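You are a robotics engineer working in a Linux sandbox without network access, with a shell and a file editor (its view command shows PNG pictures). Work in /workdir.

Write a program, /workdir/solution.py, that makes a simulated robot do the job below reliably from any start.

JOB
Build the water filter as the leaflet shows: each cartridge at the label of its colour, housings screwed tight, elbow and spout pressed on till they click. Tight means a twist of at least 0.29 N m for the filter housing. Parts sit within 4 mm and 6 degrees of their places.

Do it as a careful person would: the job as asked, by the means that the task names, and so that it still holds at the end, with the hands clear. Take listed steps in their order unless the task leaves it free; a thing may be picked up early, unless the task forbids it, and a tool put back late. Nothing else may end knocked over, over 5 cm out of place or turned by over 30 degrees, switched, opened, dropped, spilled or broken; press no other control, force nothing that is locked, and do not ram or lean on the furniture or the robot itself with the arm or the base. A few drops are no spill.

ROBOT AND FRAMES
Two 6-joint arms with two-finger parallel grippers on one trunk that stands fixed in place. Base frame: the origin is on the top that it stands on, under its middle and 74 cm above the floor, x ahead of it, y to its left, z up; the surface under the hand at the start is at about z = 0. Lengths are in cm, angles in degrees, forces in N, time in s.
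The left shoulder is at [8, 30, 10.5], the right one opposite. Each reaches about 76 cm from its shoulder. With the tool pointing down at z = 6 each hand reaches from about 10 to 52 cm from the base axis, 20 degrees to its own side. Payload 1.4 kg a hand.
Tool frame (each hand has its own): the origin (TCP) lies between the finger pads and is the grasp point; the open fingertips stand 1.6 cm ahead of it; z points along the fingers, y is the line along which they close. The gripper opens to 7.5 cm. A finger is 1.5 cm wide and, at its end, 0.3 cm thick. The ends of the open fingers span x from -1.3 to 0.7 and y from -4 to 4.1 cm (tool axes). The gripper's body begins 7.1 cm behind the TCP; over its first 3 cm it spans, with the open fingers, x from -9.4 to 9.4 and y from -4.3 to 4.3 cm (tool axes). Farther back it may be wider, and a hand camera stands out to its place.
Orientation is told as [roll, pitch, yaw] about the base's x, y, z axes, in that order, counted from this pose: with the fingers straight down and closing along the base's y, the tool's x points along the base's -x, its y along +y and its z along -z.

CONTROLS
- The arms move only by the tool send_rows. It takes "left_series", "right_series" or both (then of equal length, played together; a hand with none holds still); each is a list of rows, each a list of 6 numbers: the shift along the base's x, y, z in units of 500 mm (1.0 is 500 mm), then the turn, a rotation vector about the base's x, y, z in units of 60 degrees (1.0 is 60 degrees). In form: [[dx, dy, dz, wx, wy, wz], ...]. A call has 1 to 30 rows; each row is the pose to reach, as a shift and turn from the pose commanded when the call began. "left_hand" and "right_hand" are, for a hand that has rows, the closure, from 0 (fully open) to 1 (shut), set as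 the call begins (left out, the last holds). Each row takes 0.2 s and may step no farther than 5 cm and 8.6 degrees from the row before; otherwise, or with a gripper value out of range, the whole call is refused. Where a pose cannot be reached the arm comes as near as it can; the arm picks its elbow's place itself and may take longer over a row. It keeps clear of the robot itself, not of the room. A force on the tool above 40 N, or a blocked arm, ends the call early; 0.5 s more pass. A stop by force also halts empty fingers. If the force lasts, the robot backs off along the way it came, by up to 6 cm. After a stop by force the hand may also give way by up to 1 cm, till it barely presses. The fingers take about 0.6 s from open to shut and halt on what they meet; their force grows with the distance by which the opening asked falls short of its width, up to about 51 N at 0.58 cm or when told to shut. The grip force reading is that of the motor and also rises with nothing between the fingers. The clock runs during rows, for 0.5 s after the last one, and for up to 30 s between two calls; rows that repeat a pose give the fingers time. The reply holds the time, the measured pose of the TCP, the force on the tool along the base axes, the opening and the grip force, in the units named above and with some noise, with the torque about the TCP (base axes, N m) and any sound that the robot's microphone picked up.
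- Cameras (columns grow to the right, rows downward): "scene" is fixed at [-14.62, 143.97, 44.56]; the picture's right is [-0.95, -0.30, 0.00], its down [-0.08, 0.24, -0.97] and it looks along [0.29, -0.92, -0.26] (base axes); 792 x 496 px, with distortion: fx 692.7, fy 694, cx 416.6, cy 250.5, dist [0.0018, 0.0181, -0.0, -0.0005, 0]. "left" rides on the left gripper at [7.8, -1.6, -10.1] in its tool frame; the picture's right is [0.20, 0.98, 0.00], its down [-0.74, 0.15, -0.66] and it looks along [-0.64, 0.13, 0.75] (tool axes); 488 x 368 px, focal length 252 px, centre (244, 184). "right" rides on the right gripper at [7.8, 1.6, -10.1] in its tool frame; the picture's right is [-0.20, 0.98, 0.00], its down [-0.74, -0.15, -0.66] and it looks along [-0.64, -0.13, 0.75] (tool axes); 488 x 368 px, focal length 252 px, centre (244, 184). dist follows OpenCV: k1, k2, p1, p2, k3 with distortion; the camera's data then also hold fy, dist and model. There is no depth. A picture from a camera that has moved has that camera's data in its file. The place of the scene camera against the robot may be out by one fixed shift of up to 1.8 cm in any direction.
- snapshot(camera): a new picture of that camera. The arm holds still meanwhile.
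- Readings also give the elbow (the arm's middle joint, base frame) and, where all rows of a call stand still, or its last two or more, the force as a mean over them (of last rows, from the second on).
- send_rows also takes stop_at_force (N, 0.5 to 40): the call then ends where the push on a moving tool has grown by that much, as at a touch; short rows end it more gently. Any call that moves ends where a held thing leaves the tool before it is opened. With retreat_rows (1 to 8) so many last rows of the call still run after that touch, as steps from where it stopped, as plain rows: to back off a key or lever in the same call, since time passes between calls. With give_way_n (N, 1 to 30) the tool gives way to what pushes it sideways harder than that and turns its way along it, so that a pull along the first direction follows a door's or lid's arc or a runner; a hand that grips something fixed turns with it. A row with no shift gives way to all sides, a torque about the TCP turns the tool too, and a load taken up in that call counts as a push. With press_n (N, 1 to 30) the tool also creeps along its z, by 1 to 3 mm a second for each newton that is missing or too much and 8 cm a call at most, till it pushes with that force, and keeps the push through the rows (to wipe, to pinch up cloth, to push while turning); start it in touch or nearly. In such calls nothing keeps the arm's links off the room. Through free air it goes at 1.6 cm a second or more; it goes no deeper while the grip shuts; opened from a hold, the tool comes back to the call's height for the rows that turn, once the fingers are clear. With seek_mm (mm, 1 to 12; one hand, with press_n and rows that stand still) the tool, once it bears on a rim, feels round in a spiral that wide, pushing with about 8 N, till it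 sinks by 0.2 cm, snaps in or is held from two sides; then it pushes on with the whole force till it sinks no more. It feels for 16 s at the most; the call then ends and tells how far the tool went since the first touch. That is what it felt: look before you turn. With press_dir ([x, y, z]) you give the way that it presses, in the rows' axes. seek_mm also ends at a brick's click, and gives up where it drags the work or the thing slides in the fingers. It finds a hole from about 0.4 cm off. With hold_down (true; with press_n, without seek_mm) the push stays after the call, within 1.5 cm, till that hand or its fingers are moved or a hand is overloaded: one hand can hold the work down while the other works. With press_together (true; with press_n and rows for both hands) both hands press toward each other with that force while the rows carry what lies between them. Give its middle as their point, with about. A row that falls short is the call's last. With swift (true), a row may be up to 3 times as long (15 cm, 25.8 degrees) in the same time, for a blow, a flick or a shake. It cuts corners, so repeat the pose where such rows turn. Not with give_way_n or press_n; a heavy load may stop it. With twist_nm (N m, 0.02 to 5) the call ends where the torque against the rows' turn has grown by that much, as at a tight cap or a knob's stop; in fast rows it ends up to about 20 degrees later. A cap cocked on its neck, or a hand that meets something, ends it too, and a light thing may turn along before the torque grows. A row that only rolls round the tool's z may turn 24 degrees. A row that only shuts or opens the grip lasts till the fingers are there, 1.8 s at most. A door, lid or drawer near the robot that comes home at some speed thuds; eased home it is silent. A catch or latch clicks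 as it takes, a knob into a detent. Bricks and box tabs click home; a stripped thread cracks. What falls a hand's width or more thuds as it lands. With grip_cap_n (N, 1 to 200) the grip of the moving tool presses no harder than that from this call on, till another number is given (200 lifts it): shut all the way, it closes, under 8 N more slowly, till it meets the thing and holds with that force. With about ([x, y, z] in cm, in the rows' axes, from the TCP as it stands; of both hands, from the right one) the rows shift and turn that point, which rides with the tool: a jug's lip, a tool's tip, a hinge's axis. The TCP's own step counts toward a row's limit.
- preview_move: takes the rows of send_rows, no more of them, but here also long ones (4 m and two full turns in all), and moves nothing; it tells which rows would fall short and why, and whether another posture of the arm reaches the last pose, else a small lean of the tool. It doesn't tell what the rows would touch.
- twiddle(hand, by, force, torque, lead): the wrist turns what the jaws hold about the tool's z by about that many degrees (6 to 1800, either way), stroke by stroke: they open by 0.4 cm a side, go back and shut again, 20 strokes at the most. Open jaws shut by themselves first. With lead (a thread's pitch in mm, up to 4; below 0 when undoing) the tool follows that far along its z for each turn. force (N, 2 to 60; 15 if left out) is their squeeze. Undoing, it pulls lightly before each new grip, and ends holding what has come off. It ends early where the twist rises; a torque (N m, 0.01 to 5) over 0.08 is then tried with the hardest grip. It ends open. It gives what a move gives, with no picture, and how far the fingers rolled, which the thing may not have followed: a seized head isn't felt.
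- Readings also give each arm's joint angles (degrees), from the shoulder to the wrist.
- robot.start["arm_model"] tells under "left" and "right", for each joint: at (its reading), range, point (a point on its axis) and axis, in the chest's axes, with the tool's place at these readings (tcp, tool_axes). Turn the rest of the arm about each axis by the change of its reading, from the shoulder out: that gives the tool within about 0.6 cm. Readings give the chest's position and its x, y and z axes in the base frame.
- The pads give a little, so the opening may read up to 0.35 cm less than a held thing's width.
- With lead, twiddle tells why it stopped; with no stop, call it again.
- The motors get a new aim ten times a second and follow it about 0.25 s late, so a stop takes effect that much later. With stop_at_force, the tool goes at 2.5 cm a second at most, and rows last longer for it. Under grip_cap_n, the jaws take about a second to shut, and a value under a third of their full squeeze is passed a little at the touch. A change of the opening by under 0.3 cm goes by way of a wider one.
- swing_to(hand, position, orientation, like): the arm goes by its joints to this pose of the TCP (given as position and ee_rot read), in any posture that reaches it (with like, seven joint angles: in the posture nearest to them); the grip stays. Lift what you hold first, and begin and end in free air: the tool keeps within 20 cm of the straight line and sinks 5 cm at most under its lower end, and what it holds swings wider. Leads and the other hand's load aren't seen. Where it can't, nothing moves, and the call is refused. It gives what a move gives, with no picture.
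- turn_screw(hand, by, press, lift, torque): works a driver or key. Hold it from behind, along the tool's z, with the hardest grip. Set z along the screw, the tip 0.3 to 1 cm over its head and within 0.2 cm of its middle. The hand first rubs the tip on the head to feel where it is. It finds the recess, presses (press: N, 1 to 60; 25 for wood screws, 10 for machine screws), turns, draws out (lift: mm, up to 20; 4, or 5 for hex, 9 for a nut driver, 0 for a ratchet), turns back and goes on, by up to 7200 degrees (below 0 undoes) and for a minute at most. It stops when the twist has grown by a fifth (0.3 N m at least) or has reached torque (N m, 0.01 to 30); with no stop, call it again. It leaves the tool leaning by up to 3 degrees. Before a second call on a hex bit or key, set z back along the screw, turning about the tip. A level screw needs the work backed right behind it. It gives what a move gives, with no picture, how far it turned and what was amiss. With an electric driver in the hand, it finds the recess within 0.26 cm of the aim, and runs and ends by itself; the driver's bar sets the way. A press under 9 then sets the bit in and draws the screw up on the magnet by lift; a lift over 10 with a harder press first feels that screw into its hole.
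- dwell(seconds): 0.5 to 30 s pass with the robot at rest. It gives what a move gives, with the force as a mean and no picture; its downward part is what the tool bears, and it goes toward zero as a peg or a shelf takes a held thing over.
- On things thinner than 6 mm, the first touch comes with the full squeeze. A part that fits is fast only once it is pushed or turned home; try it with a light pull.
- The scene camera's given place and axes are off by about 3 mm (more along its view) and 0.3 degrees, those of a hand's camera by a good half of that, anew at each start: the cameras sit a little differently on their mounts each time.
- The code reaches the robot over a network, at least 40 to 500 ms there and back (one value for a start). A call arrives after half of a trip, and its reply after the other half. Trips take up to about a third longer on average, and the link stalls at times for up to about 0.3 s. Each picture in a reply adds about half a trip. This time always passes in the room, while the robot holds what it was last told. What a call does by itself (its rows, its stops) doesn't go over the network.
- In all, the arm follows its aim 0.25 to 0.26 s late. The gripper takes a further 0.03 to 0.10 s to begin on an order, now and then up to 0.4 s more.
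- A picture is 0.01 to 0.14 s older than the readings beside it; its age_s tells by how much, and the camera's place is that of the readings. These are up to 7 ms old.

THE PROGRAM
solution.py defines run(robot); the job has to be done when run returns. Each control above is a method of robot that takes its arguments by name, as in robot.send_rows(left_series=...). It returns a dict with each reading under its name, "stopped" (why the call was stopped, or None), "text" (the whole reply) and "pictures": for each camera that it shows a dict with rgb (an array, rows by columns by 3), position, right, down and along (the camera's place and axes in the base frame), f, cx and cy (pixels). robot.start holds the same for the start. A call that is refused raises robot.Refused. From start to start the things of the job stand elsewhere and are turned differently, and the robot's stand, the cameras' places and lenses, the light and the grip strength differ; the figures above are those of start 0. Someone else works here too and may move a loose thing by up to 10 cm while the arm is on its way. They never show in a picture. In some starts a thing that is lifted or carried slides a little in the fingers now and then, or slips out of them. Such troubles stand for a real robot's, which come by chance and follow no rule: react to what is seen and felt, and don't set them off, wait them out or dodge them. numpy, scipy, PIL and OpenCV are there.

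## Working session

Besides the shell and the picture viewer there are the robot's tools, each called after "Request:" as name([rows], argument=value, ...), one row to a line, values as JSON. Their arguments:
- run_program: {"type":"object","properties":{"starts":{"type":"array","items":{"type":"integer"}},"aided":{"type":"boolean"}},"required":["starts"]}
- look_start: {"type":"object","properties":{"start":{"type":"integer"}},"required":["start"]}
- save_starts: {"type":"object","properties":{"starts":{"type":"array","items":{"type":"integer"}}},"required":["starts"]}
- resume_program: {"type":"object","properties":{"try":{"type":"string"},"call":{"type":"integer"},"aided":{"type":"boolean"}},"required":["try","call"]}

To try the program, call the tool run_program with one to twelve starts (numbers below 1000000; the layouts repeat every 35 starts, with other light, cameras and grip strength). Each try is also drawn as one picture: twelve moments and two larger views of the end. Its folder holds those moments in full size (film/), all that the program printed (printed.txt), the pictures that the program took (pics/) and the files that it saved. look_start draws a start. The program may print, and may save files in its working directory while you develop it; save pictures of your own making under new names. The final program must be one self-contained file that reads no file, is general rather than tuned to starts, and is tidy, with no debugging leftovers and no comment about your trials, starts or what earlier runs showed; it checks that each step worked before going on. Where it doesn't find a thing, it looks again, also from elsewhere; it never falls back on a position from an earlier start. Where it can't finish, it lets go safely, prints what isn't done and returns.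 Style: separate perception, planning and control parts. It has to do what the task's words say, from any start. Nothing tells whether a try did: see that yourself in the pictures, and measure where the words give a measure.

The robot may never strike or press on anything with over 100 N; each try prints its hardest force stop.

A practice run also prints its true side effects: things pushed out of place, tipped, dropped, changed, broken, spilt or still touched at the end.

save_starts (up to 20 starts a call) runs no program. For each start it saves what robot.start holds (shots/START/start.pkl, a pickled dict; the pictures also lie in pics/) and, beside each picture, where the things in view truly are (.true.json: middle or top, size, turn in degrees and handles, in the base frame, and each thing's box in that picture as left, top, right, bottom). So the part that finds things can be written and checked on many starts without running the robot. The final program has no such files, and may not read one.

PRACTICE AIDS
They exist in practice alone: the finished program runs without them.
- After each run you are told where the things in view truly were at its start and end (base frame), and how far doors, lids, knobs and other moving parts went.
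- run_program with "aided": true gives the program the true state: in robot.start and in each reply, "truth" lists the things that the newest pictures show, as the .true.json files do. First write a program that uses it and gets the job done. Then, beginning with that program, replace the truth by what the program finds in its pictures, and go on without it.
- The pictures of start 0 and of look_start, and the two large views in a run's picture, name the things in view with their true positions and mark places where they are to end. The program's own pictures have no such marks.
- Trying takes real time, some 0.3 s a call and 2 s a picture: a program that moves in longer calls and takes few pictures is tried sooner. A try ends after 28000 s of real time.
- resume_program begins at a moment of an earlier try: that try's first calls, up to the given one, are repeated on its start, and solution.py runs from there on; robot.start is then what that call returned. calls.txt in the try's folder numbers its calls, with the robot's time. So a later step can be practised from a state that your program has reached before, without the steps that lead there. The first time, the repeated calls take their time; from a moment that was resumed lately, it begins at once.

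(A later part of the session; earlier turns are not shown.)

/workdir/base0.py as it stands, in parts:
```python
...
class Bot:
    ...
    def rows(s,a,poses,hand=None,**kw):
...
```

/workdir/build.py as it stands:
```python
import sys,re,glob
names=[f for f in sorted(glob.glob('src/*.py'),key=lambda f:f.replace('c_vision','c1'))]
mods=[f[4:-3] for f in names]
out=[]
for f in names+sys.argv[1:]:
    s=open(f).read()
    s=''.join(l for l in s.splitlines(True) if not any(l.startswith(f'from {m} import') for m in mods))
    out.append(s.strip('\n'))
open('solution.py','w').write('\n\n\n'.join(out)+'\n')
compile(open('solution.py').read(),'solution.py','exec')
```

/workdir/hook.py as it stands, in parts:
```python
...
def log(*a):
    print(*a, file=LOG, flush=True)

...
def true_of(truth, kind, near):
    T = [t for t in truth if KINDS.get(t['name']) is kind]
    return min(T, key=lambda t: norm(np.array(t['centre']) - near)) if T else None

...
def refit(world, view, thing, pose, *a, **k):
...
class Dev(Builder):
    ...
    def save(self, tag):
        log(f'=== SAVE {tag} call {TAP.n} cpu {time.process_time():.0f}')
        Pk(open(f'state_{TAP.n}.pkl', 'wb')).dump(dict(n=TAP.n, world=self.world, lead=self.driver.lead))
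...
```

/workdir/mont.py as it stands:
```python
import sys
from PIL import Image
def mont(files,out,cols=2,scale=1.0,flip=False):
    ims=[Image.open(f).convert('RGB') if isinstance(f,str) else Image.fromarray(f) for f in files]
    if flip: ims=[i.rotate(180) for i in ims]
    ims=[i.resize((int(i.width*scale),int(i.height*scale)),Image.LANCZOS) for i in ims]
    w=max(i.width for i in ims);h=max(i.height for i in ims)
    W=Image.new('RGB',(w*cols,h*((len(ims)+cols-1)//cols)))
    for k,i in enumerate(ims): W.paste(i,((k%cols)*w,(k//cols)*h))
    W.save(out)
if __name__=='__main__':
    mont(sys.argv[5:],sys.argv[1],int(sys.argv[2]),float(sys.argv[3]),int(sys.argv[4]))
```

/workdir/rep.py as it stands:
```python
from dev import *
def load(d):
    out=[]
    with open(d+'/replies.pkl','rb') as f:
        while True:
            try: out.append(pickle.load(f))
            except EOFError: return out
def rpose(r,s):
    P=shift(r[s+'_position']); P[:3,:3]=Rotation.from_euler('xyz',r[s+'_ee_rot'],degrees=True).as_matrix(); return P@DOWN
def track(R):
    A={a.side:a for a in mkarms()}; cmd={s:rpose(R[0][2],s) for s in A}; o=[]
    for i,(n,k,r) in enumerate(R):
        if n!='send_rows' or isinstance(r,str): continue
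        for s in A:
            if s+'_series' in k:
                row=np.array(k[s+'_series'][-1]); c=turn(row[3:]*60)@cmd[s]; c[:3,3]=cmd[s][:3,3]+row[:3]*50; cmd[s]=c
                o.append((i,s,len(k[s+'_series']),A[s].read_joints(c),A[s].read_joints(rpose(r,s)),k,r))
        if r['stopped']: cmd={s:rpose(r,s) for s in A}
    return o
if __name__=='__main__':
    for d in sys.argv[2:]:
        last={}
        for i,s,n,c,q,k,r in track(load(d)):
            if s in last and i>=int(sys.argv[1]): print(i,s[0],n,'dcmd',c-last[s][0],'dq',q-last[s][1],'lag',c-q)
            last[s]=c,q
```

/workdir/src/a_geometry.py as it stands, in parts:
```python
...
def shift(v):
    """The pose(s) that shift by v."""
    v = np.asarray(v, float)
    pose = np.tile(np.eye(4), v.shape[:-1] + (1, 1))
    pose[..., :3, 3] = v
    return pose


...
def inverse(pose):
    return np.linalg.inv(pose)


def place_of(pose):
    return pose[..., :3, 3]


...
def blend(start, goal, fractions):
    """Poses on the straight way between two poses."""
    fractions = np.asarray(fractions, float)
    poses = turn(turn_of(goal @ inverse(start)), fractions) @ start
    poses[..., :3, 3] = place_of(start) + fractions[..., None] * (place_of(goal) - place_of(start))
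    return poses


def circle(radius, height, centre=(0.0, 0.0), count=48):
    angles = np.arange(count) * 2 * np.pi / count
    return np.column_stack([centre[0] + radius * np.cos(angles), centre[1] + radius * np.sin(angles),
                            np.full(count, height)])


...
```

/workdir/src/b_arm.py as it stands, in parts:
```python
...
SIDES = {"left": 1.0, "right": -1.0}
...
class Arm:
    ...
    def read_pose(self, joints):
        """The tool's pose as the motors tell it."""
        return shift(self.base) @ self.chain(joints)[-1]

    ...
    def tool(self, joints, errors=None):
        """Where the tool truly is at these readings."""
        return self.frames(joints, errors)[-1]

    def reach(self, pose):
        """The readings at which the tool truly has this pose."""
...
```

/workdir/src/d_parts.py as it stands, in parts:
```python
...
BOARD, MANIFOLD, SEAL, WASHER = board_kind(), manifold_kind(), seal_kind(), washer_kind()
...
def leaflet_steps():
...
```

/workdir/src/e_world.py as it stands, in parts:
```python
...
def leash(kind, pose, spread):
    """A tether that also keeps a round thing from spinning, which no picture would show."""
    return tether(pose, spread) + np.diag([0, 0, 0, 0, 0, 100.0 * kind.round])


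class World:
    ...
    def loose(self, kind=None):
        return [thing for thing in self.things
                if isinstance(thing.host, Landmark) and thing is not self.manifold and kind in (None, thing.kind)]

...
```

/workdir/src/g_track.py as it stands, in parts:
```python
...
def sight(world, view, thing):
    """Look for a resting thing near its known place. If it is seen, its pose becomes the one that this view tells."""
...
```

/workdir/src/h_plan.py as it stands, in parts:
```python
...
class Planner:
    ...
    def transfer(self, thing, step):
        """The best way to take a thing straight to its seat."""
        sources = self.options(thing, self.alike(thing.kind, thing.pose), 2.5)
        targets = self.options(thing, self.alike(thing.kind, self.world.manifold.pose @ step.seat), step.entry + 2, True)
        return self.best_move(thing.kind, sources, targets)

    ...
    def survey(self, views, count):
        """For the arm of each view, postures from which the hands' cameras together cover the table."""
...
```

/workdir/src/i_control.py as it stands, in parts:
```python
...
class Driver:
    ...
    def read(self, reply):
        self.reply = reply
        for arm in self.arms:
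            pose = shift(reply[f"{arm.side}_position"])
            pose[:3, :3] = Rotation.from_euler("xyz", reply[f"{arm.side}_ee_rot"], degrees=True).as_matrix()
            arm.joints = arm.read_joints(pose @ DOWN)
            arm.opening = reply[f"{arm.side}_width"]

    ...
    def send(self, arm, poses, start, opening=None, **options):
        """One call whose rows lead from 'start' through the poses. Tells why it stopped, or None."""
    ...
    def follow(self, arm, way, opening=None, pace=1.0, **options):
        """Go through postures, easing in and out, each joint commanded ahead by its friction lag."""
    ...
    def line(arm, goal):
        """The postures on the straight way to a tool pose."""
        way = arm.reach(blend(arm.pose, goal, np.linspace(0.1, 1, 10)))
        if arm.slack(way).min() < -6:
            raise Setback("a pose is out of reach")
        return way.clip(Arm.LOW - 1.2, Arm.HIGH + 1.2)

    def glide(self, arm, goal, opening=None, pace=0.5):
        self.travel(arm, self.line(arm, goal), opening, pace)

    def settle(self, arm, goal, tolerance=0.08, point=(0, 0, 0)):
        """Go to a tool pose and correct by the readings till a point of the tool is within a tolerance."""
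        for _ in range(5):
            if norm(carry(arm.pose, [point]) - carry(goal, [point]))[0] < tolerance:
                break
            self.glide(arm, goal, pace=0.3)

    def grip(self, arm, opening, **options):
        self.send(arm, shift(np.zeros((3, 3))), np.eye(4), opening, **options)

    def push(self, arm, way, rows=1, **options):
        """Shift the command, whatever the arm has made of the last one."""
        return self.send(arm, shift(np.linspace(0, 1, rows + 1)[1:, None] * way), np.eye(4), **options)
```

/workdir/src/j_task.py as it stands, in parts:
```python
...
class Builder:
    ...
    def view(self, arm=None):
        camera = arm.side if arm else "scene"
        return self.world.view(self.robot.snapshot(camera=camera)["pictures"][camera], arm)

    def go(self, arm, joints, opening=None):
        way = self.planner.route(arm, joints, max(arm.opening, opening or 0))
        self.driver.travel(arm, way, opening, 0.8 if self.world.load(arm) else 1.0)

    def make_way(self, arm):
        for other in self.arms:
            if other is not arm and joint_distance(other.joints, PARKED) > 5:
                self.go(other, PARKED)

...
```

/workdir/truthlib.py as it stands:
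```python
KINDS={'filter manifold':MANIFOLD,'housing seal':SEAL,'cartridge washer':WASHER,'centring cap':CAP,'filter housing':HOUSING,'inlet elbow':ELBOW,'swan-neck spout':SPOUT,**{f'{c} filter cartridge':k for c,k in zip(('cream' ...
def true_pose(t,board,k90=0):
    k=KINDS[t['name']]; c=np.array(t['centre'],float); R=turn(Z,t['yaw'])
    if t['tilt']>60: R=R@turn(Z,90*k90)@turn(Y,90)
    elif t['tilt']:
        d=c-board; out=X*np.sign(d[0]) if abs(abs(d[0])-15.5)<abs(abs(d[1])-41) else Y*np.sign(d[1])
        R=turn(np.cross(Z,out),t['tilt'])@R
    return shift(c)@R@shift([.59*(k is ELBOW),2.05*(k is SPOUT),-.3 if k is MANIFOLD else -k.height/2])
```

View /workdir/v/a.png

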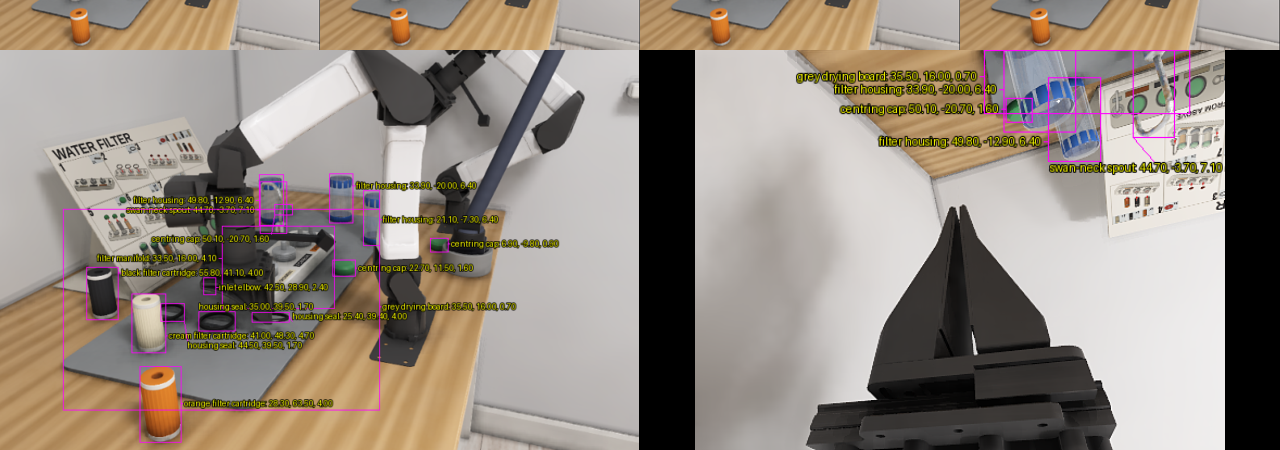

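```bash
cd /workdir && cat > exp2.py <<'E'
def run(robot):
    Dev.detect = Dev.detect_true
    B = Dev(robot); D = B.driver
    y = true_of(TAP.truth, MANIFOLD, 0)['centre'][1]
    if y > 15:
        B.survey(); B.save('survey')
        st = leaflet_steps()[0]
        m, th = min(((B.planner.transfer(t, st), t) for t in B.world.loose(st.kind)), key=lambda x: x[0].cost)
        arm, grasp = m.arm, m.grasp
        hold = inverse(th.pose) @ shift(place_of(th.pose))
        B.make_way(arm)
        B.go(arm, arm.reach(th.pose @ hold @ grasp.pose @ shift(-Z * 5)), grasp.opening)
        for back in (1, 0):
            sight(B.world, B.view(arm), th); D.settle(arm, th.pose @ hold @ grasp.pose @ shift(-Z * back), 0.1 + 0.3 * back)
        B.save('at seal')
        for w in (6.2, 5.8, 5.4, 5.0):
            D.grip(arm, w); refit(B.world, B.view(arm), th, th.pose, leash(SEAL, th.pose, [1, 1, .2, 5, 5, 5]), 0)
        D.glide(arm, shift(Z * 3) @ arm.pose); B.view(arm)
        for w in (4.5, 3.5, 2.5, 5.0, 5.4):
            D.grip(arm, w); B.view(arm)
        return
    arm = B.arms[int(y < 0)]; rng = np.random.default_rng(int(y + 50))
    q0 = np.array([-25 * SIDES[arm.side], -5, 95, 70, 0, 10.])
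    for trial in range(36):
        n = (1, 3, 6)[trial % 3]
        q = q0 + rng.normal(0, 3, 6); D.follow(arm, q[None])
        goal = shift(-Z * 1.5) @ arm.tool(q)
        D.glide(arm, goal, pace=.3)
        for k in range(3):
            if k == 0: goal = shift(rng.normal(0, .12, 3) - [0, 0, .5 * (trial % 2)]) @ goal
            t = arm.reach(goal); start = arm.read_pose(arm.joints + D.lead[arm])
            D.lead[arm] = np.clip(D.lead[arm] + 3 * (t - arm.joints), -D.FRICTION_LAG, D.FRICTION_LAG)
            D.send(arm, blend(start, arm.read_pose(t + D.lead[arm]), np.linspace(0, 1, n + 1)[1:]), start)
            log('ERR', n, k, *place_of(arm.pose - goal))
        if trial % 4 == 0:
            p = arm.pose; time.sleep(0); D.push(arm, np.zeros(3), 5); log('DRIFT', place_of(arm.pose - p))
E
python build.py truthlib.py hook.py exp2.py
```

```text
(no output)
```

Request:
run_program(starts=[8,19,12,9], aided=true)

```text
start 8: the program ran to its end; ended at 108 s after 64 calls; force stops 0; side effects: none; picture: runs/007_start8/film.png
truly, at the start (base frame, cm): filter manifold middle [33.5, 16.0, 4.1], turned -90.0 degrees; housing seal middle [25.5, 39.5, 1.7], turned -90.0 degrees; cartridge washer middle [45.0, 23.5, 1.6], turned -90.0 degrees; cream filter cartridge middle [41.0, 48.3, 4.7], turned -46.0 degrees; centring cap middle [22.7, 11.5, 1.6], turned -44.0 degrees; housing seal middle [35.0, 39.5, 1.7], turned -90.0 degrees; cartridge washer middle [45.0, 16.0, 1.6], turned -90.0 degrees; black filter cartridge middle [55.8, 41.1, 4.0], turned 74.0 degrees; centring cap middle [6.9, -9.8, 0.9], turned 121.0 degrees; housing seal middle [44.5, 39.5, 1.7], turned -90.0 degrees; cartridge washer middle [45.0, 8.5, 1.6], turned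 -90.0 degrees; orange filter cartridge middle [28.3, 63.5, 4.0], turned 87.0 degrees; centring cap middle [50.1, -20.7, 1.6], turned 170.0 degrees; filter housing middle [21.1, -7.3, 6.4], turned 107.0 degrees; filter housing middle [33.9, -20.0, 6.4], turned 70.0 degrees; filter housing middle [49.8, -12.9, 6.4], turned -124.0 degrees
truly, at the end (base frame, cm): filter manifold middle [33.5, 16.0, 4.1], turned -90.0 degrees; housing seal middle [25.5, 39.4, 1.7], turned -90.0 degrees; cartridge washer middle [45.0, 23.5, 1.6], turned -90.0 degrees; cream filter cartridge middle [41.0, 48.3, 4.7], turned -46.0 degrees; centring cap middle [22.7, 11.5, 1.6], turned -44.0 degrees; housing seal middle [35.0, 39.5, 1.7], turned -90.0 degrees; black filter cartridge middle [55.8, 41.1, 4.0], turned 74.0 degrees; centring cap middle [6.9, -9.8, 0.9], turned 121.0 degrees; housing seal middle [44.5, 39.5, 1.7], turned -90.0 degrees; orange filter cartridge middle [28.3, 63.5, 4.0], turned 87.0 degrees; centring cap middle [50.1, -20.7, 1.6], turned 170.0 degrees; filter housing middle [21.1, -7.3, 6.4], turned 107.0 degrees; filter housing middle [33.9, -20.0, 6.4], turned 70.0 degrees; filter housing middle [49.8, -12.9, 6.4], turned -124.0 degrees; inlet elbow middle [42.5, 28.9, 2.4], turned -46.0 degrees; swan-neck spout middle [44.7, -3.7, 7.1], turned 71.0 degrees

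start 19: the program ran to its end; ended at 260 s after 189 calls; force stops 0; side effects: none; picture: runs/007_start19/film.png
truly, at the start (base frame, cm): filter manifold middle [33.5, 11.0, 4.1], turned -90.0 degrees; housing seal middle [25.5, 34.5, 1.7], turned -90.0 degrees; cartridge washer middle [45.0, 18.5, 1.6], turned -90.0 degrees; cream filter cartridge middle [37.3, 41.7, 4.7], turned 70.0 degrees; centring cap middle [10.5, -3.0, 0.9], turned -38.0 degrees; housing seal middle [35.0, 34.5, 1.7], turned -90.0 degrees; cartridge washer middle [45.0, 11.0, 1.6], turned -90.0 degrees; black filter cartridge middle [47.2, 42.7, 4.7], turned -173.0 degrees; centring cap middle [22.4, 2.8, 1.6], turned 144.0 degrees; housing seal middle [44.5, 34.5, 1.7], turned -90.0 degrees; cartridge washer middle [45.0, 3.5, 1.6], turned -90.0 degrees; orange filter cartridge middle [30.9, 49.3, 4.7], turned -172.0 degrees; centring cap middle [42.4, -27.2, 1.6], turned 165.0 degrees; filter housing middle [20.5, -20.2, 6.4], turned 20.0 degrees; filter housing middle [32.5, -25.4, 6.4], turned -145.0 degrees; filter housing middle [47.2, -19.1, 6.4], turned 167.0 degrees
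truly, at the end (base frame, cm): filter manifold middle [33.5, 11.0, 4.1], turned -90.0 degrees; housing seal middle [25.5, 34.5, 1.7], turned -90.0 degrees; cartridge washer middle [45.0, 18.5, 1.6], turned -90.0 degrees; cream filter cartridge middle [37.3, 41.7, 4.7], turned 70.0 degrees; centring cap middle [10.5, -3.0, 0.9], turned -38.0 degrees; housing seal middle [35.0, 34.5, 1.7], turned -90.0 degrees; cartridge washer middle [45.0, 11.0, 1.6], turned -90.0 degrees; black filter cartridge middle [47.2, 42.7, 4.7], turned -173.0 degrees; housing seal middle [44.5, 34.5, 1.7], turned -90.0 degrees; cartridge washer middle [45.0, 3.5, 1.6], turned -90.0 degrees; orange filter cartridge middle [30.9, 49.3, 4.7], turned -172.0 degrees; centring cap middle [42.4, -27.2, 1.6], turned 165.0 degrees; filter housing middle [20.5, -20.2, 6.4], turned 20.0 degrees; filter housing middle [32.5, -25.4, 6.4], turned -145.0 degrees; filter housing middle [47.2, -19.1, 6.4], turned 167.0 degrees; inlet elbow middle [50.5, 26.1, 2.4], turned -95.0 degrees

start 12: the program ran to its end; ended at 273 s after 189 calls; force stops 0; side effects: none; picture: runs/007_start12/film.png
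truly, at the start (base frame, cm): filter manifold middle [33.5, -14.0, 4.1], turned -90.0 degrees; housing seal middle [25.5, 9.5, 1.7], turned -90.0 degrees; cartridge washer middle [45.0, -6.5, 1.6], turned -90.0 degrees; cream filter cartridge middle [40.9, 26.3, 4.7], turned 86.0 degrees; centring cap middle [24.3, -30.3, 1.6], turned 176.0 degrees; housing seal middle [35.0, 9.5, 1.7], turned -90.0 degrees; cartridge washer middle [45.0, -14.0, 1.6], turned -90.0 degrees; black filter cartridge middle [50.8, 20.4, 4.7], turned -18.0 degrees; centring cap middle [18.2, -12.0, 1.3], turned -82.0 degrees; housing seal middle [44.5, 9.5, 1.7], turned -90.0 degrees; cartridge washer middle [45.0, -21.5, 1.6], turned -90.0 degrees; orange filter cartridge middle [32.8, 24.8, 4.7], turned 56.0 degrees; centring cap middle [10.4, -45.5, 0.9], turned -12.0 degrees; filter housing middle [25.7, -53.5, 6.4], turned 20.0 degrees; filter housing middle [30.3, -43.5, 6.4], turned 175.0 degrees; filter housing middle [48.1, -49.0, 6.4], turned 43.0 degrees
truly, at the end (base frame, cm): filter manifold middle [33.5, -14.0, 4.1], turned -90.0 degrees; housing seal middle [25.5, 9.5, 1.7], turned -90.0 degrees; cartridge washer middle [45.0, -6.5, 1.6], turned -90.0 degrees; cream filter cartridge middle [40.9, 26.3, 4.7], turned 86.0 degrees; centring cap middle [24.3, -30.3, 1.6], turned 176.0 degrees; housing seal middle [35.0, 9.5, 1.7], turned -90.0 degrees; cartridge washer middle [45.0, -14.0, 1.6], turned -90.0 degrees; black filter cartridge middle [50.8, 20.4, 4.7], turned -18.0 degrees; centring cap middle [18.2, -12.0, 1.3], turned -82.0 degrees; housing seal middle [44.5, 9.5, 1.7], turned -90.0 degrees; cartridge washer middle [45.0, -21.5, 1.6], turned -90.0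 degrees; orange filter cartridge middle [32.8, 24.8, 4.7], turned 56.0 degrees; filter housing middle [25.7, -53.5, 6.4], turned 20.0 degrees; filter housing middle [30.3, -43.5, 6.4], turned 175.0 degrees; inlet elbow middle [47.6, -1.1, 2.4], turned 14.0 degrees; swan-neck spout middle [44.8, -28.8, 7.1], turned -82.0 degrees

start 9: the program ran to its end; ended at 300 s after 189 calls; force stops 0; side effects: none; picture: runs/007_start9/film.png
truly, at the start (base frame, cm): filter manifold middle [33.5, 6.0, 4.1], turned -90.0 degrees; cartridge washer middle [45.0, 13.5, 1.6], turned -90.0 degrees; cream filter cartridge middle [31.2, 40.2, 4.7], turned 118.0 degrees; centring cap middle [20.9, 5.9, 1.6], turned 26.0 degrees; housing seal middle [35.0, 29.5, 1.7], turned -90.0 degrees; cartridge washer middle [45.0, 6.0, 1.6], turned -90.0 degrees; black filter cartridge middle [39.3, 40.2, 4.7], turned 36.0 degrees; centring cap middle [39.1, -23.7, 1.6], turned 2.0 degrees; housing seal middle [44.5, 29.5, 1.7], turned -90.0 degrees; cartridge washer middle [45.0, -1.5, 1.6], turned -90.0 degrees; orange filter cartridge middle [34.7, 50.8, 4.0], turned -138.0 degrees; centring cap middle [49.1, -19.7, 1.6], turned 42.0 degrees; filter housing middle [24.4, -26.5, 6.4], turned 78.0 degrees; filter housing middle [38.1, -32.1, 6.4], turned -178.0 degrees; filter housing middle [47.8, -30.6, 6.4], turned 51.0 degrees; inlet elbow middle [49.9, 18.1, 2.4], turned 12.0 degrees
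truly, at the end (base frame, cm): filter manifold middle [33.5, 6.0, 4.1], turned -90.0 degrees; housing seal middle [25.5, 29.5, 1.7], turned -90.0 degrees; cartridge washer middle [45.0, 13.5, 1.6], turned -90.0 degrees; cream filter cartridge middle [31.2, 40.2, 4.7], turned 118.0 degrees; centring cap middle [20.9, 5.9, 1.6], turned 26.0 degrees; housing seal middle [35.0, 29.5, 1.7], turned -90.0 degrees; black filter cartridge middle [39.3, 40.2, 4.7], turned 36.0 degrees; centring cap middle [39.1, -23.7, 1.6], turned 2.0 degrees; housing seal middle [44.5, 29.5, 1.7], turned -90.0 degrees; cartridge washer middle [45.0, -1.5, 1.6], turned -90.0 degrees; orange filter cartridge middle [34.7, 50.8, 4.0], turned -138.0 degrees; centring cap middle [49.1, -19.7, 1.6], turned 42.0 degrees; filter housing middle [24.4, -26.5, 6.4], turned 78.0 degrees; filter housing middle [38.1, -32.1, 6.4], turned -178.0 degrees; filter housing middle [47.8, -30.6, 6.4], turned 51.0 degrees; inlet elbow middle [49.9, 18.1, 2.4], turned 12.0 degrees
```

```bash
cd /workdir && sed -n '/at seal/,$p' runs/007_start8/log.txt | grep -v snap | cut -c1-150; python mont.py v/a.png 4 0.9 1 $(ls runs/007_start8/pics/*left.png | tail -9 | head -8); python - <<'E'
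import numpy as np
np.set_printoptions(precision=3,suppress=True)
for s in (19,12,9):
    L=open(f'runs/007_start{s}/log.txt').read().split('\n')
    E=np.array([list(map(float,l.split()[1:])) for l in L if l.startswith('ERR')])
    for n in (1,3,6): print(s,n,[np.sqrt((E[(E[:,0]==n)&(E[:,1]==k),2:]**2).mean(0)) for k in range(3)])
    print([l[6:] for l in L if l.startswith('DRIFT')][:6])
E
```

```text
=== SAVE at seal call 44 cpu 4
#45 t90 send l n3 {'left_hand': 0.17333333333333334} [25.93, 39.37, 2.82] F [0.6, 0.4, 0.9] T [-0.01, -0.01, 0.01] w 6.24 0.1 
   fit seal sup 0.89 n 77 moved [-0.08  0.08  0.03] turn 0.3 tilt 1.1 at [25.6  39.68  1.81] err [0.1  0.18 0.11] ttilt 0 tyaw -90.0 [1.4, 1.9]
#47 t92 send l n3 {'left_hand': 0.22666666666666668} [25.92, 39.36, 2.81] F [-0.2, 0.5, 0.5] T [-0.05, 0.01, 0.02] w 5.83 0.0 
   fit seal sup 0.90 n 73 moved [-0.08  0.07  0.03] turn 0.3 tilt 1.0 at [25.59 39.68  1.81] err [0.09 0.18 0.11] ttilt 0 tyaw -90.0 [1.4, 1.9]
#49 t93 send l n3 {'left_hand': 0.2799999999999999} [25.92, 39.35, 2.81] F [0.6, 1.0, 0.1] T [-0.04, 0.03, 0.0] w 5.41 1.4 
   fit seal sup 0.84 n 66 moved [ 0.32  0.16 -0.58] turn 4.5 tilt 3.7 at [25.98 39.77  1.19] err [ 0.48  0.27 -0.51] ttilt 0 tyaw -90.0 [1.4, 1.9]
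#51 t96 send l n3 {'left_hand': 0.33333333333333337} [25.91, 39.36, 2.8] F [-0.2, -0.8, 1.0] T [-0.04, 0.0, 0.01] w 5.27 0.0 
   fit seal sup 0.73 n 59 moved [ 0.72  0.26 -1.22] turn 10.0 tilt 9.2 at [26.36 39.89  0.55] err [ 0.86  0.39 -1.15] ttilt 0 tyaw -90.0 [1.4, 1.9]
#53 t98 send l n4  [25.91, 39.36, 5.63] F [-0.5, -0.3, -0.8] T [0.02, -0.03, 0.02] w 4.92 0.1 
#55 t100 send l n3 {'left_hand': 0.4} [25.93, 39.38, 5.78] F [0.7, 0.2, -1.1] T [0.06, 0.01, 0.06] w 4.5 0.0 
#57 t102 send l n3 {'left_hand': 0.5333333333333333} [25.95, 39.39, 5.81] F [-0.4, -0.6, -1.5] T [0.0, -0.04, 0.0] w 3.47 0.0 
#59 t104 send l n3 {'left_hand': 0.6666666666666667} [25.98, 39.38, 5.82] F [-1.7, -0.3, -1.7] T [0.02, -0.01, 0.02] w 2.47 0.0 
#61 t106 send l n3 {'left_hand': 0.33333333333333337} [25.98, 39.42, 5.83] F [0.9, -0.3, -1.2] T [-0.02, -0.01, 0.0] w 4.97 0.1 
#63 t108 send l n3 {'left_hand': 0.2799999999999999} [26.0, 39.41, 5.8] F [0.7, -0.2, 0.0] T [0.02, 0.04, -0.02] w 5.34 0.0 
19 1 [array([0.07 , 0.042, 0.056]), array([0.066, 0.06 , 0.096]), array([0.075, 0.069, 0.071])]
19 3 [array([0.059, 0.066, 0.062]), array([0.046, 0.068, 0.15 ]), array([0.093, 0.076, 0.084])]
19 6 [array([0.056, 0.065, 0.032]), array([0.06 , 0.071, 0.101]), array([0.078, 0.066, 0.092])]
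['[ 0.   -0.    0.01]', '[0. 0. 0.]', '[0. 0. 0.]', '[0.   0.   0.02]', '[-0.    0.01 -0.01]', '[0. 0. 0.]']
12 1 [array([0.055, 0.068, 0.081]), array([0.055, 0.065, 0.063]), array([0.055, 0.071, 0.062])]
12 3 [array([0.057, 0.068, 0.071]), array([0.034, 0.044, 0.089]), array([0.031, 0.056, 0.065])]
12 6 [array([0.049, 0.067, 0.09 ]), array([0.058, 0.07 , 0.051]), array([0.063, 0.091, 0.066])]
['[0.   0.   0.01]', '[0. 0. 0.]', '[0. 0. 0.]', '[-0.   -0.    0.01]', '[-0.02  0.03  0.  ]', '[-0.   -0.    0.01]']
9 1 [array([0.037, 0.058, 0.091]), array([0.026, 0.055, 0.053]), array([0.053, 0.058, 0.087])]
9 3 [array([0.05 , 0.068, 0.072]), array([0.071, 0.06 , 0.099]), array([0.049, 0.049, 0.094])]
9 6 [array([0.051, 0.06 , 0.1  ]), array([0.061, 0.036, 0.119]), array([0.066, 0.052, 0.08 ])]
['[0.01 0.   0.01]', '[-0.01  0.   -0.01]', '[ 0.01 -0.    0.01]', '[-0.    0.02 -0.01]', '[ 0.01 -0.01  0.01]', '[-0.    0.01  0.  ]']
```

View /workdir/v/a.png

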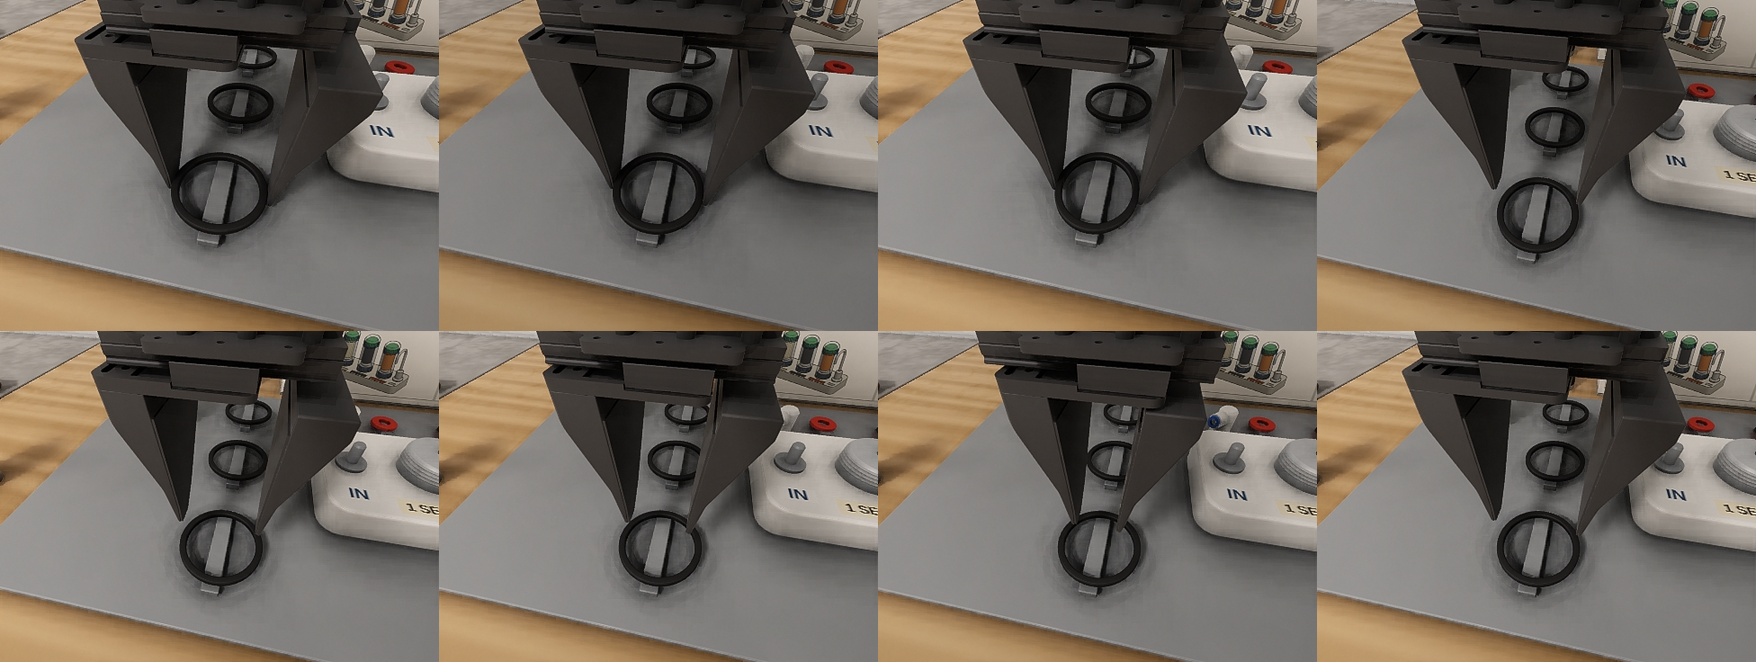

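```bash
cd /workdir && python - <<'E'
from rep import *
from PIL import Image
F=sorted(glob.glob('runs/007_start8/pics/*left.png'))[-11:-5]
mont([np.array(Image.open(f).convert('RGB').rotate(180).crop((160,140,330,300))) for f in F],'v/a.png',3,3.4)
import matplotlib
E
python - <<'E'
import sys; sys.path.insert(0,'/workdir')
import os; os.chdir('/workdir')
from rep import *
im=np.full((900,1800,3),255,np.uint8)
for r,s in enumerate((19,12,9)):
    T=track(load(f'runs/007_start{s}')); C=np.array([t[3] for t in T]); Q=np.array([t[4] for t in T]); N=np.array([t[2] for t in T])
    e0=C[1:]-Q[:-1]; e1=C[1:]-Q[1:]
    for j in range(6):
        ox,oy=150+300*j,150+300*r
        cv2.line(im,(ox-140,oy),(ox+140,oy),(200,)*3); cv2.line(im,(ox,oy-140),(ox,oy+140),(200,)*3)
        for y in(-.5,.5): cv2.line(im,(ox-140,int(oy+y*140)),(ox+140,int(oy+y*140)),(230,)*3)
        for a,b,n in zip(e0[:,j],e1[:,j],N[1:]): cv2.circle(im,(int(ox+np.clip(a,-2,2)*70),int(oy-np.clip(b,-1,1)*140)),2,(255,0,0) if n==1 else (0,0,255),-1)
mont([im],'v/b.png',1)
E
```

```text
Traceback (most recent call last):
  File "<stdin>", line 5, in <module>
ModuleNotFoundError: No module named 'matplotlib'
```

View /workdir/v/a.png

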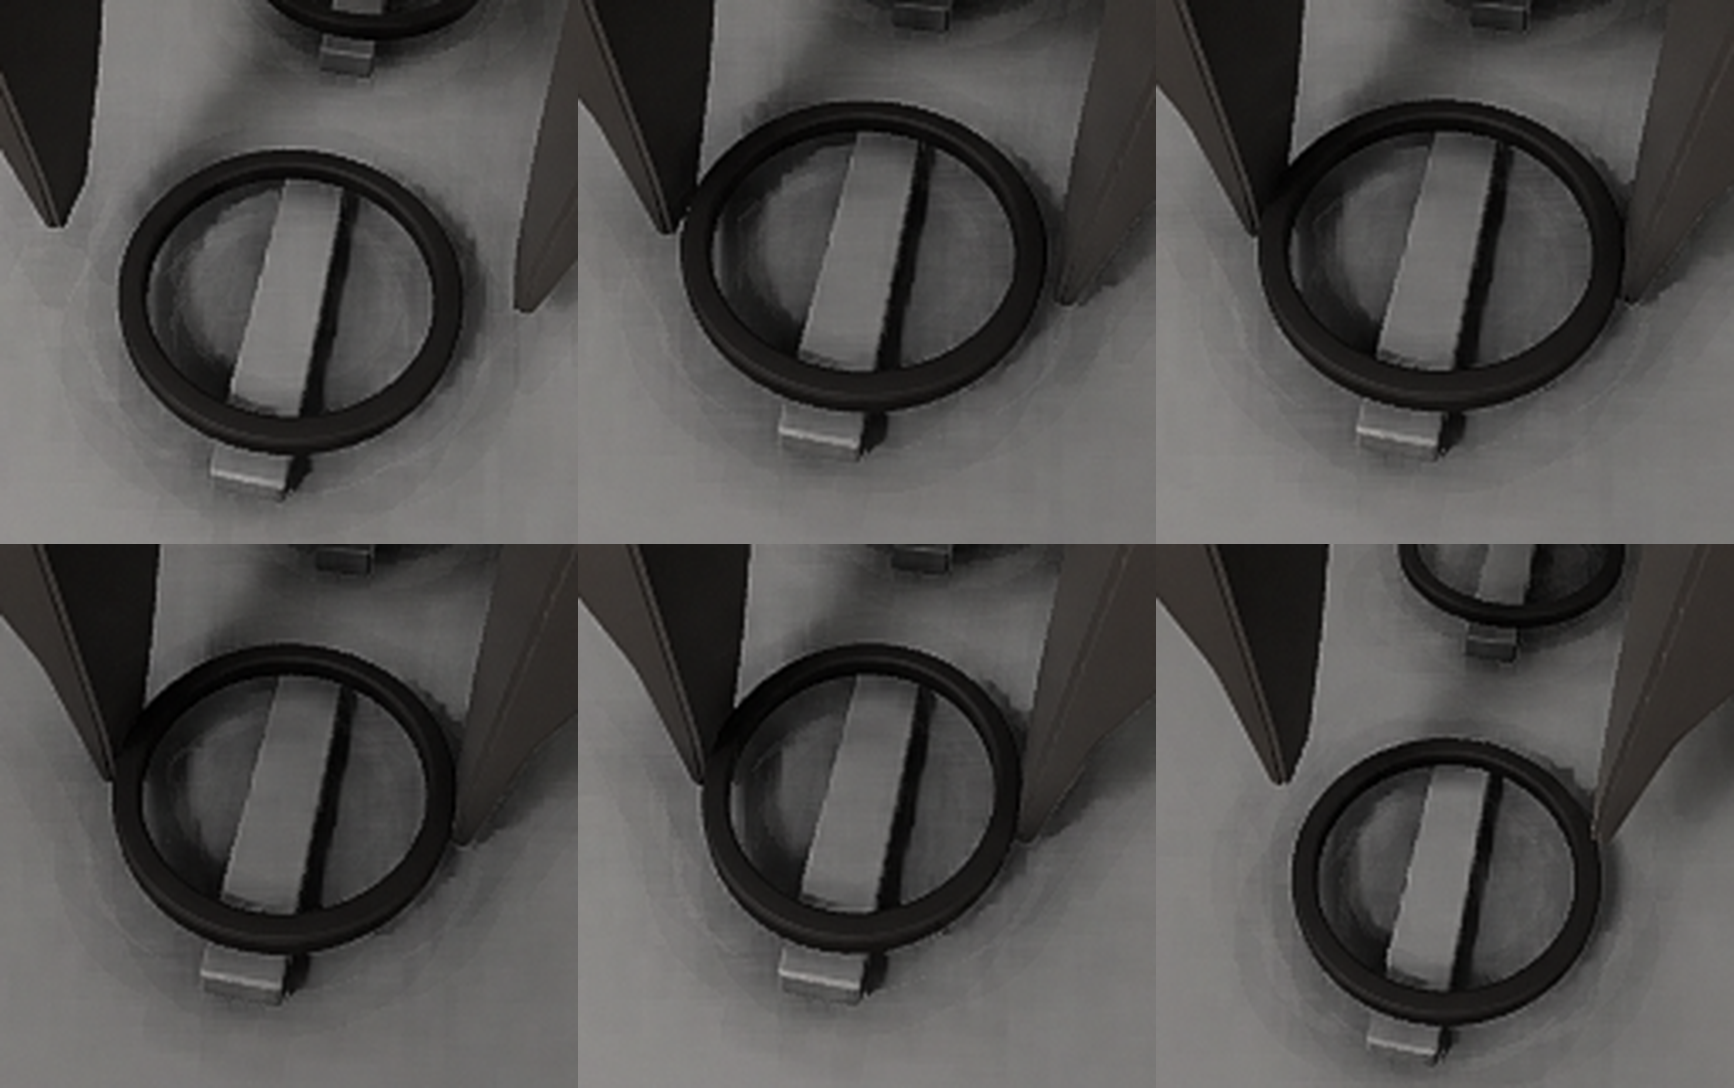

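View /workdir/v/b.png

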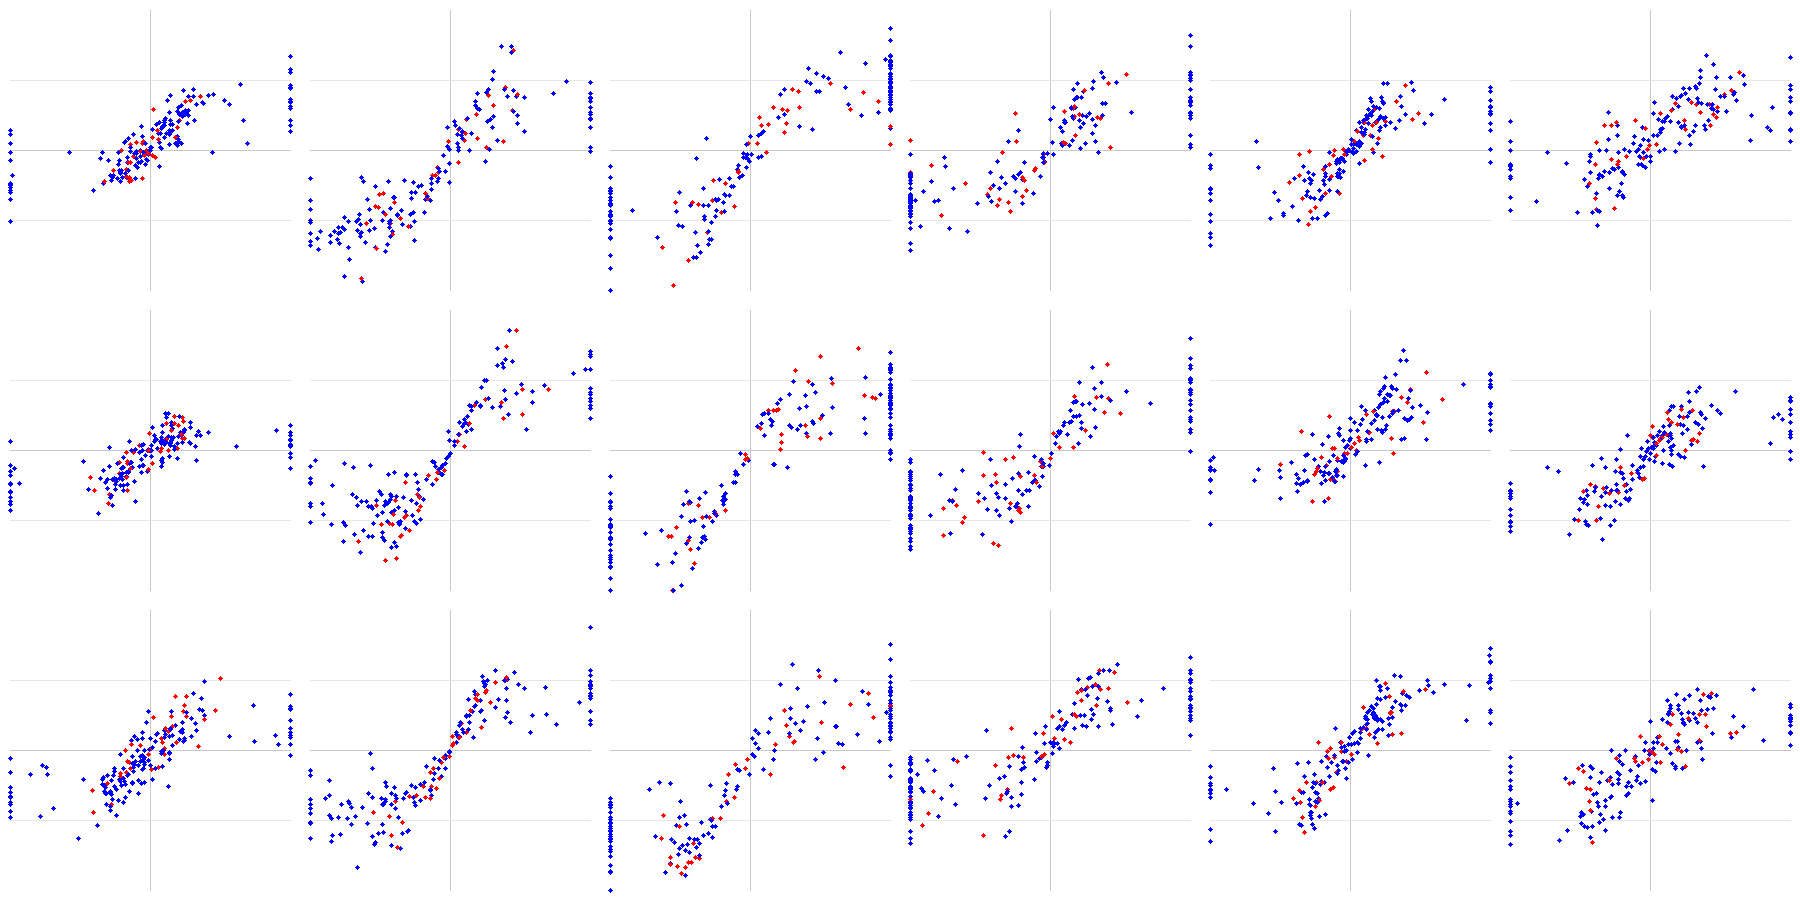

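```bash
cd /workdir
python - <<'E'
s=open('/workdir/exp1.py').read()
open('/workdir/explib.py','w').write(s[:s.index('def run(robot)')])
open('/workdir/exp1.py','w').write(s[s.index('def run(robot)'):])
E
cat > exp2.py <<'E'
def run(robot):
    B = Dev(robot, '/workdir/runs/007_start8/state_44.pkl'); D = B.driver; arm = B.arms[0]
    home = arm.pose
    for cap in (1, 2, 3, 5, 7):
        D.grip(arm, 0, grip_cap_n=cap); D.push(arm, np.zeros(3), 5)
        D.follow(arm, D.line(arm, shift(Z * 2) @ home), pace=.3); D.push(arm, np.zeros(3), 10); B.view(arm)
        log(cap, true_of(TAP.truth, SEAL, place_of(home)))
        D.follow(arm, D.line(arm, home), pace=.3); D.grip(arm, 6.8); D.settle(arm, home, .12)
E
python build.py truthlib.py hook.py exp2.py
```

```text
(no output)
```

Request:
resume_program(try="007_start8", call=44, aided=true)

```text
start 8: the program ran to its end; ended at 166 s after 45 calls; force stops 0; side effects: none; picture: runs/008_start8/film.png
truly, at the start (base frame, cm): filter manifold middle [33.5, 16.0, 4.1], turned -90.0 degrees; housing seal middle [25.5, 39.5, 1.7], turned -90.0 degrees; cartridge washer middle [45.0, 23.5, 1.6], turned -90.0 degrees; cream filter cartridge middle [41.0, 48.3, 4.7], turned -46.0 degrees; centring cap middle [22.7, 11.5, 1.6], turned -44.0 degrees; housing seal middle [35.0, 39.5, 1.7], turned -90.0 degrees; cartridge washer middle [45.0, 16.0, 1.6], turned -90.0 degrees; black filter cartridge middle [55.8, 41.1, 4.0], turned 74.0 degrees; centring cap middle [6.9, -9.8, 0.9], turned 121.0 degrees; housing seal middle [44.5, 39.5, 1.7], turned -90.0 degrees; cartridge washer middle [45.0, 8.5, 1.6], turned -90.0 degrees; orange filter cartridge middle [28.3, 63.5, 4.0], turned 87.0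 degrees; centring cap middle [50.1, -20.7, 1.6], turned 170.0 degrees; filter housing middle [21.1, -7.3, 6.4], turned 107.0 degrees; filter housing middle [33.9, -20.0, 6.4], turned 70.0 degrees; filter housing middle [49.8, -12.9, 6.4], turned -124.0 degrees
truly, at the end (base frame, cm): filter manifold middle [33.5, 16.0, 4.1], turned -90.0 degrees; housing seal middle [25.5, 39.6, 1.7], turned -91.0 degrees; cartridge washer middle [45.0, 23.5, 1.6], turned -90.0 degrees; cream filter cartridge middle [41.0, 48.3, 4.7], turned -46.0 degrees; centring cap middle [22.7, 11.5, 1.6], turned -44.0 degrees; housing seal middle [35.0, 39.5, 1.7], turned -90.0 degrees; black filter cartridge middle [55.8, 41.1, 4.0], turned 74.0 degrees; centring cap middle [6.9, -9.8, 0.9], turned 121.0 degrees; housing seal middle [44.5, 39.5, 1.7], turned -90.0 degrees; orange filter cartridge middle [28.3, 63.5, 4.0], turned 87.0 degrees; centring cap middle [50.1, -20.7, 1.6], turned 170.0 degrees; filter housing middle [21.1, -7.3, 6.4], turned 107.0 degrees; filter housing middle [33.9, -20.0, 6.4], turned 70.0 degrees; filter housing middle [49.8, -12.9, 6.4], turned -124.0 degrees; inlet elbow middle [42.5, 28.9, 2.4], turned -46.0 degrees; swan-neck spout middle [44.7, -3.7, 7.1], turned 71.0 degrees
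```

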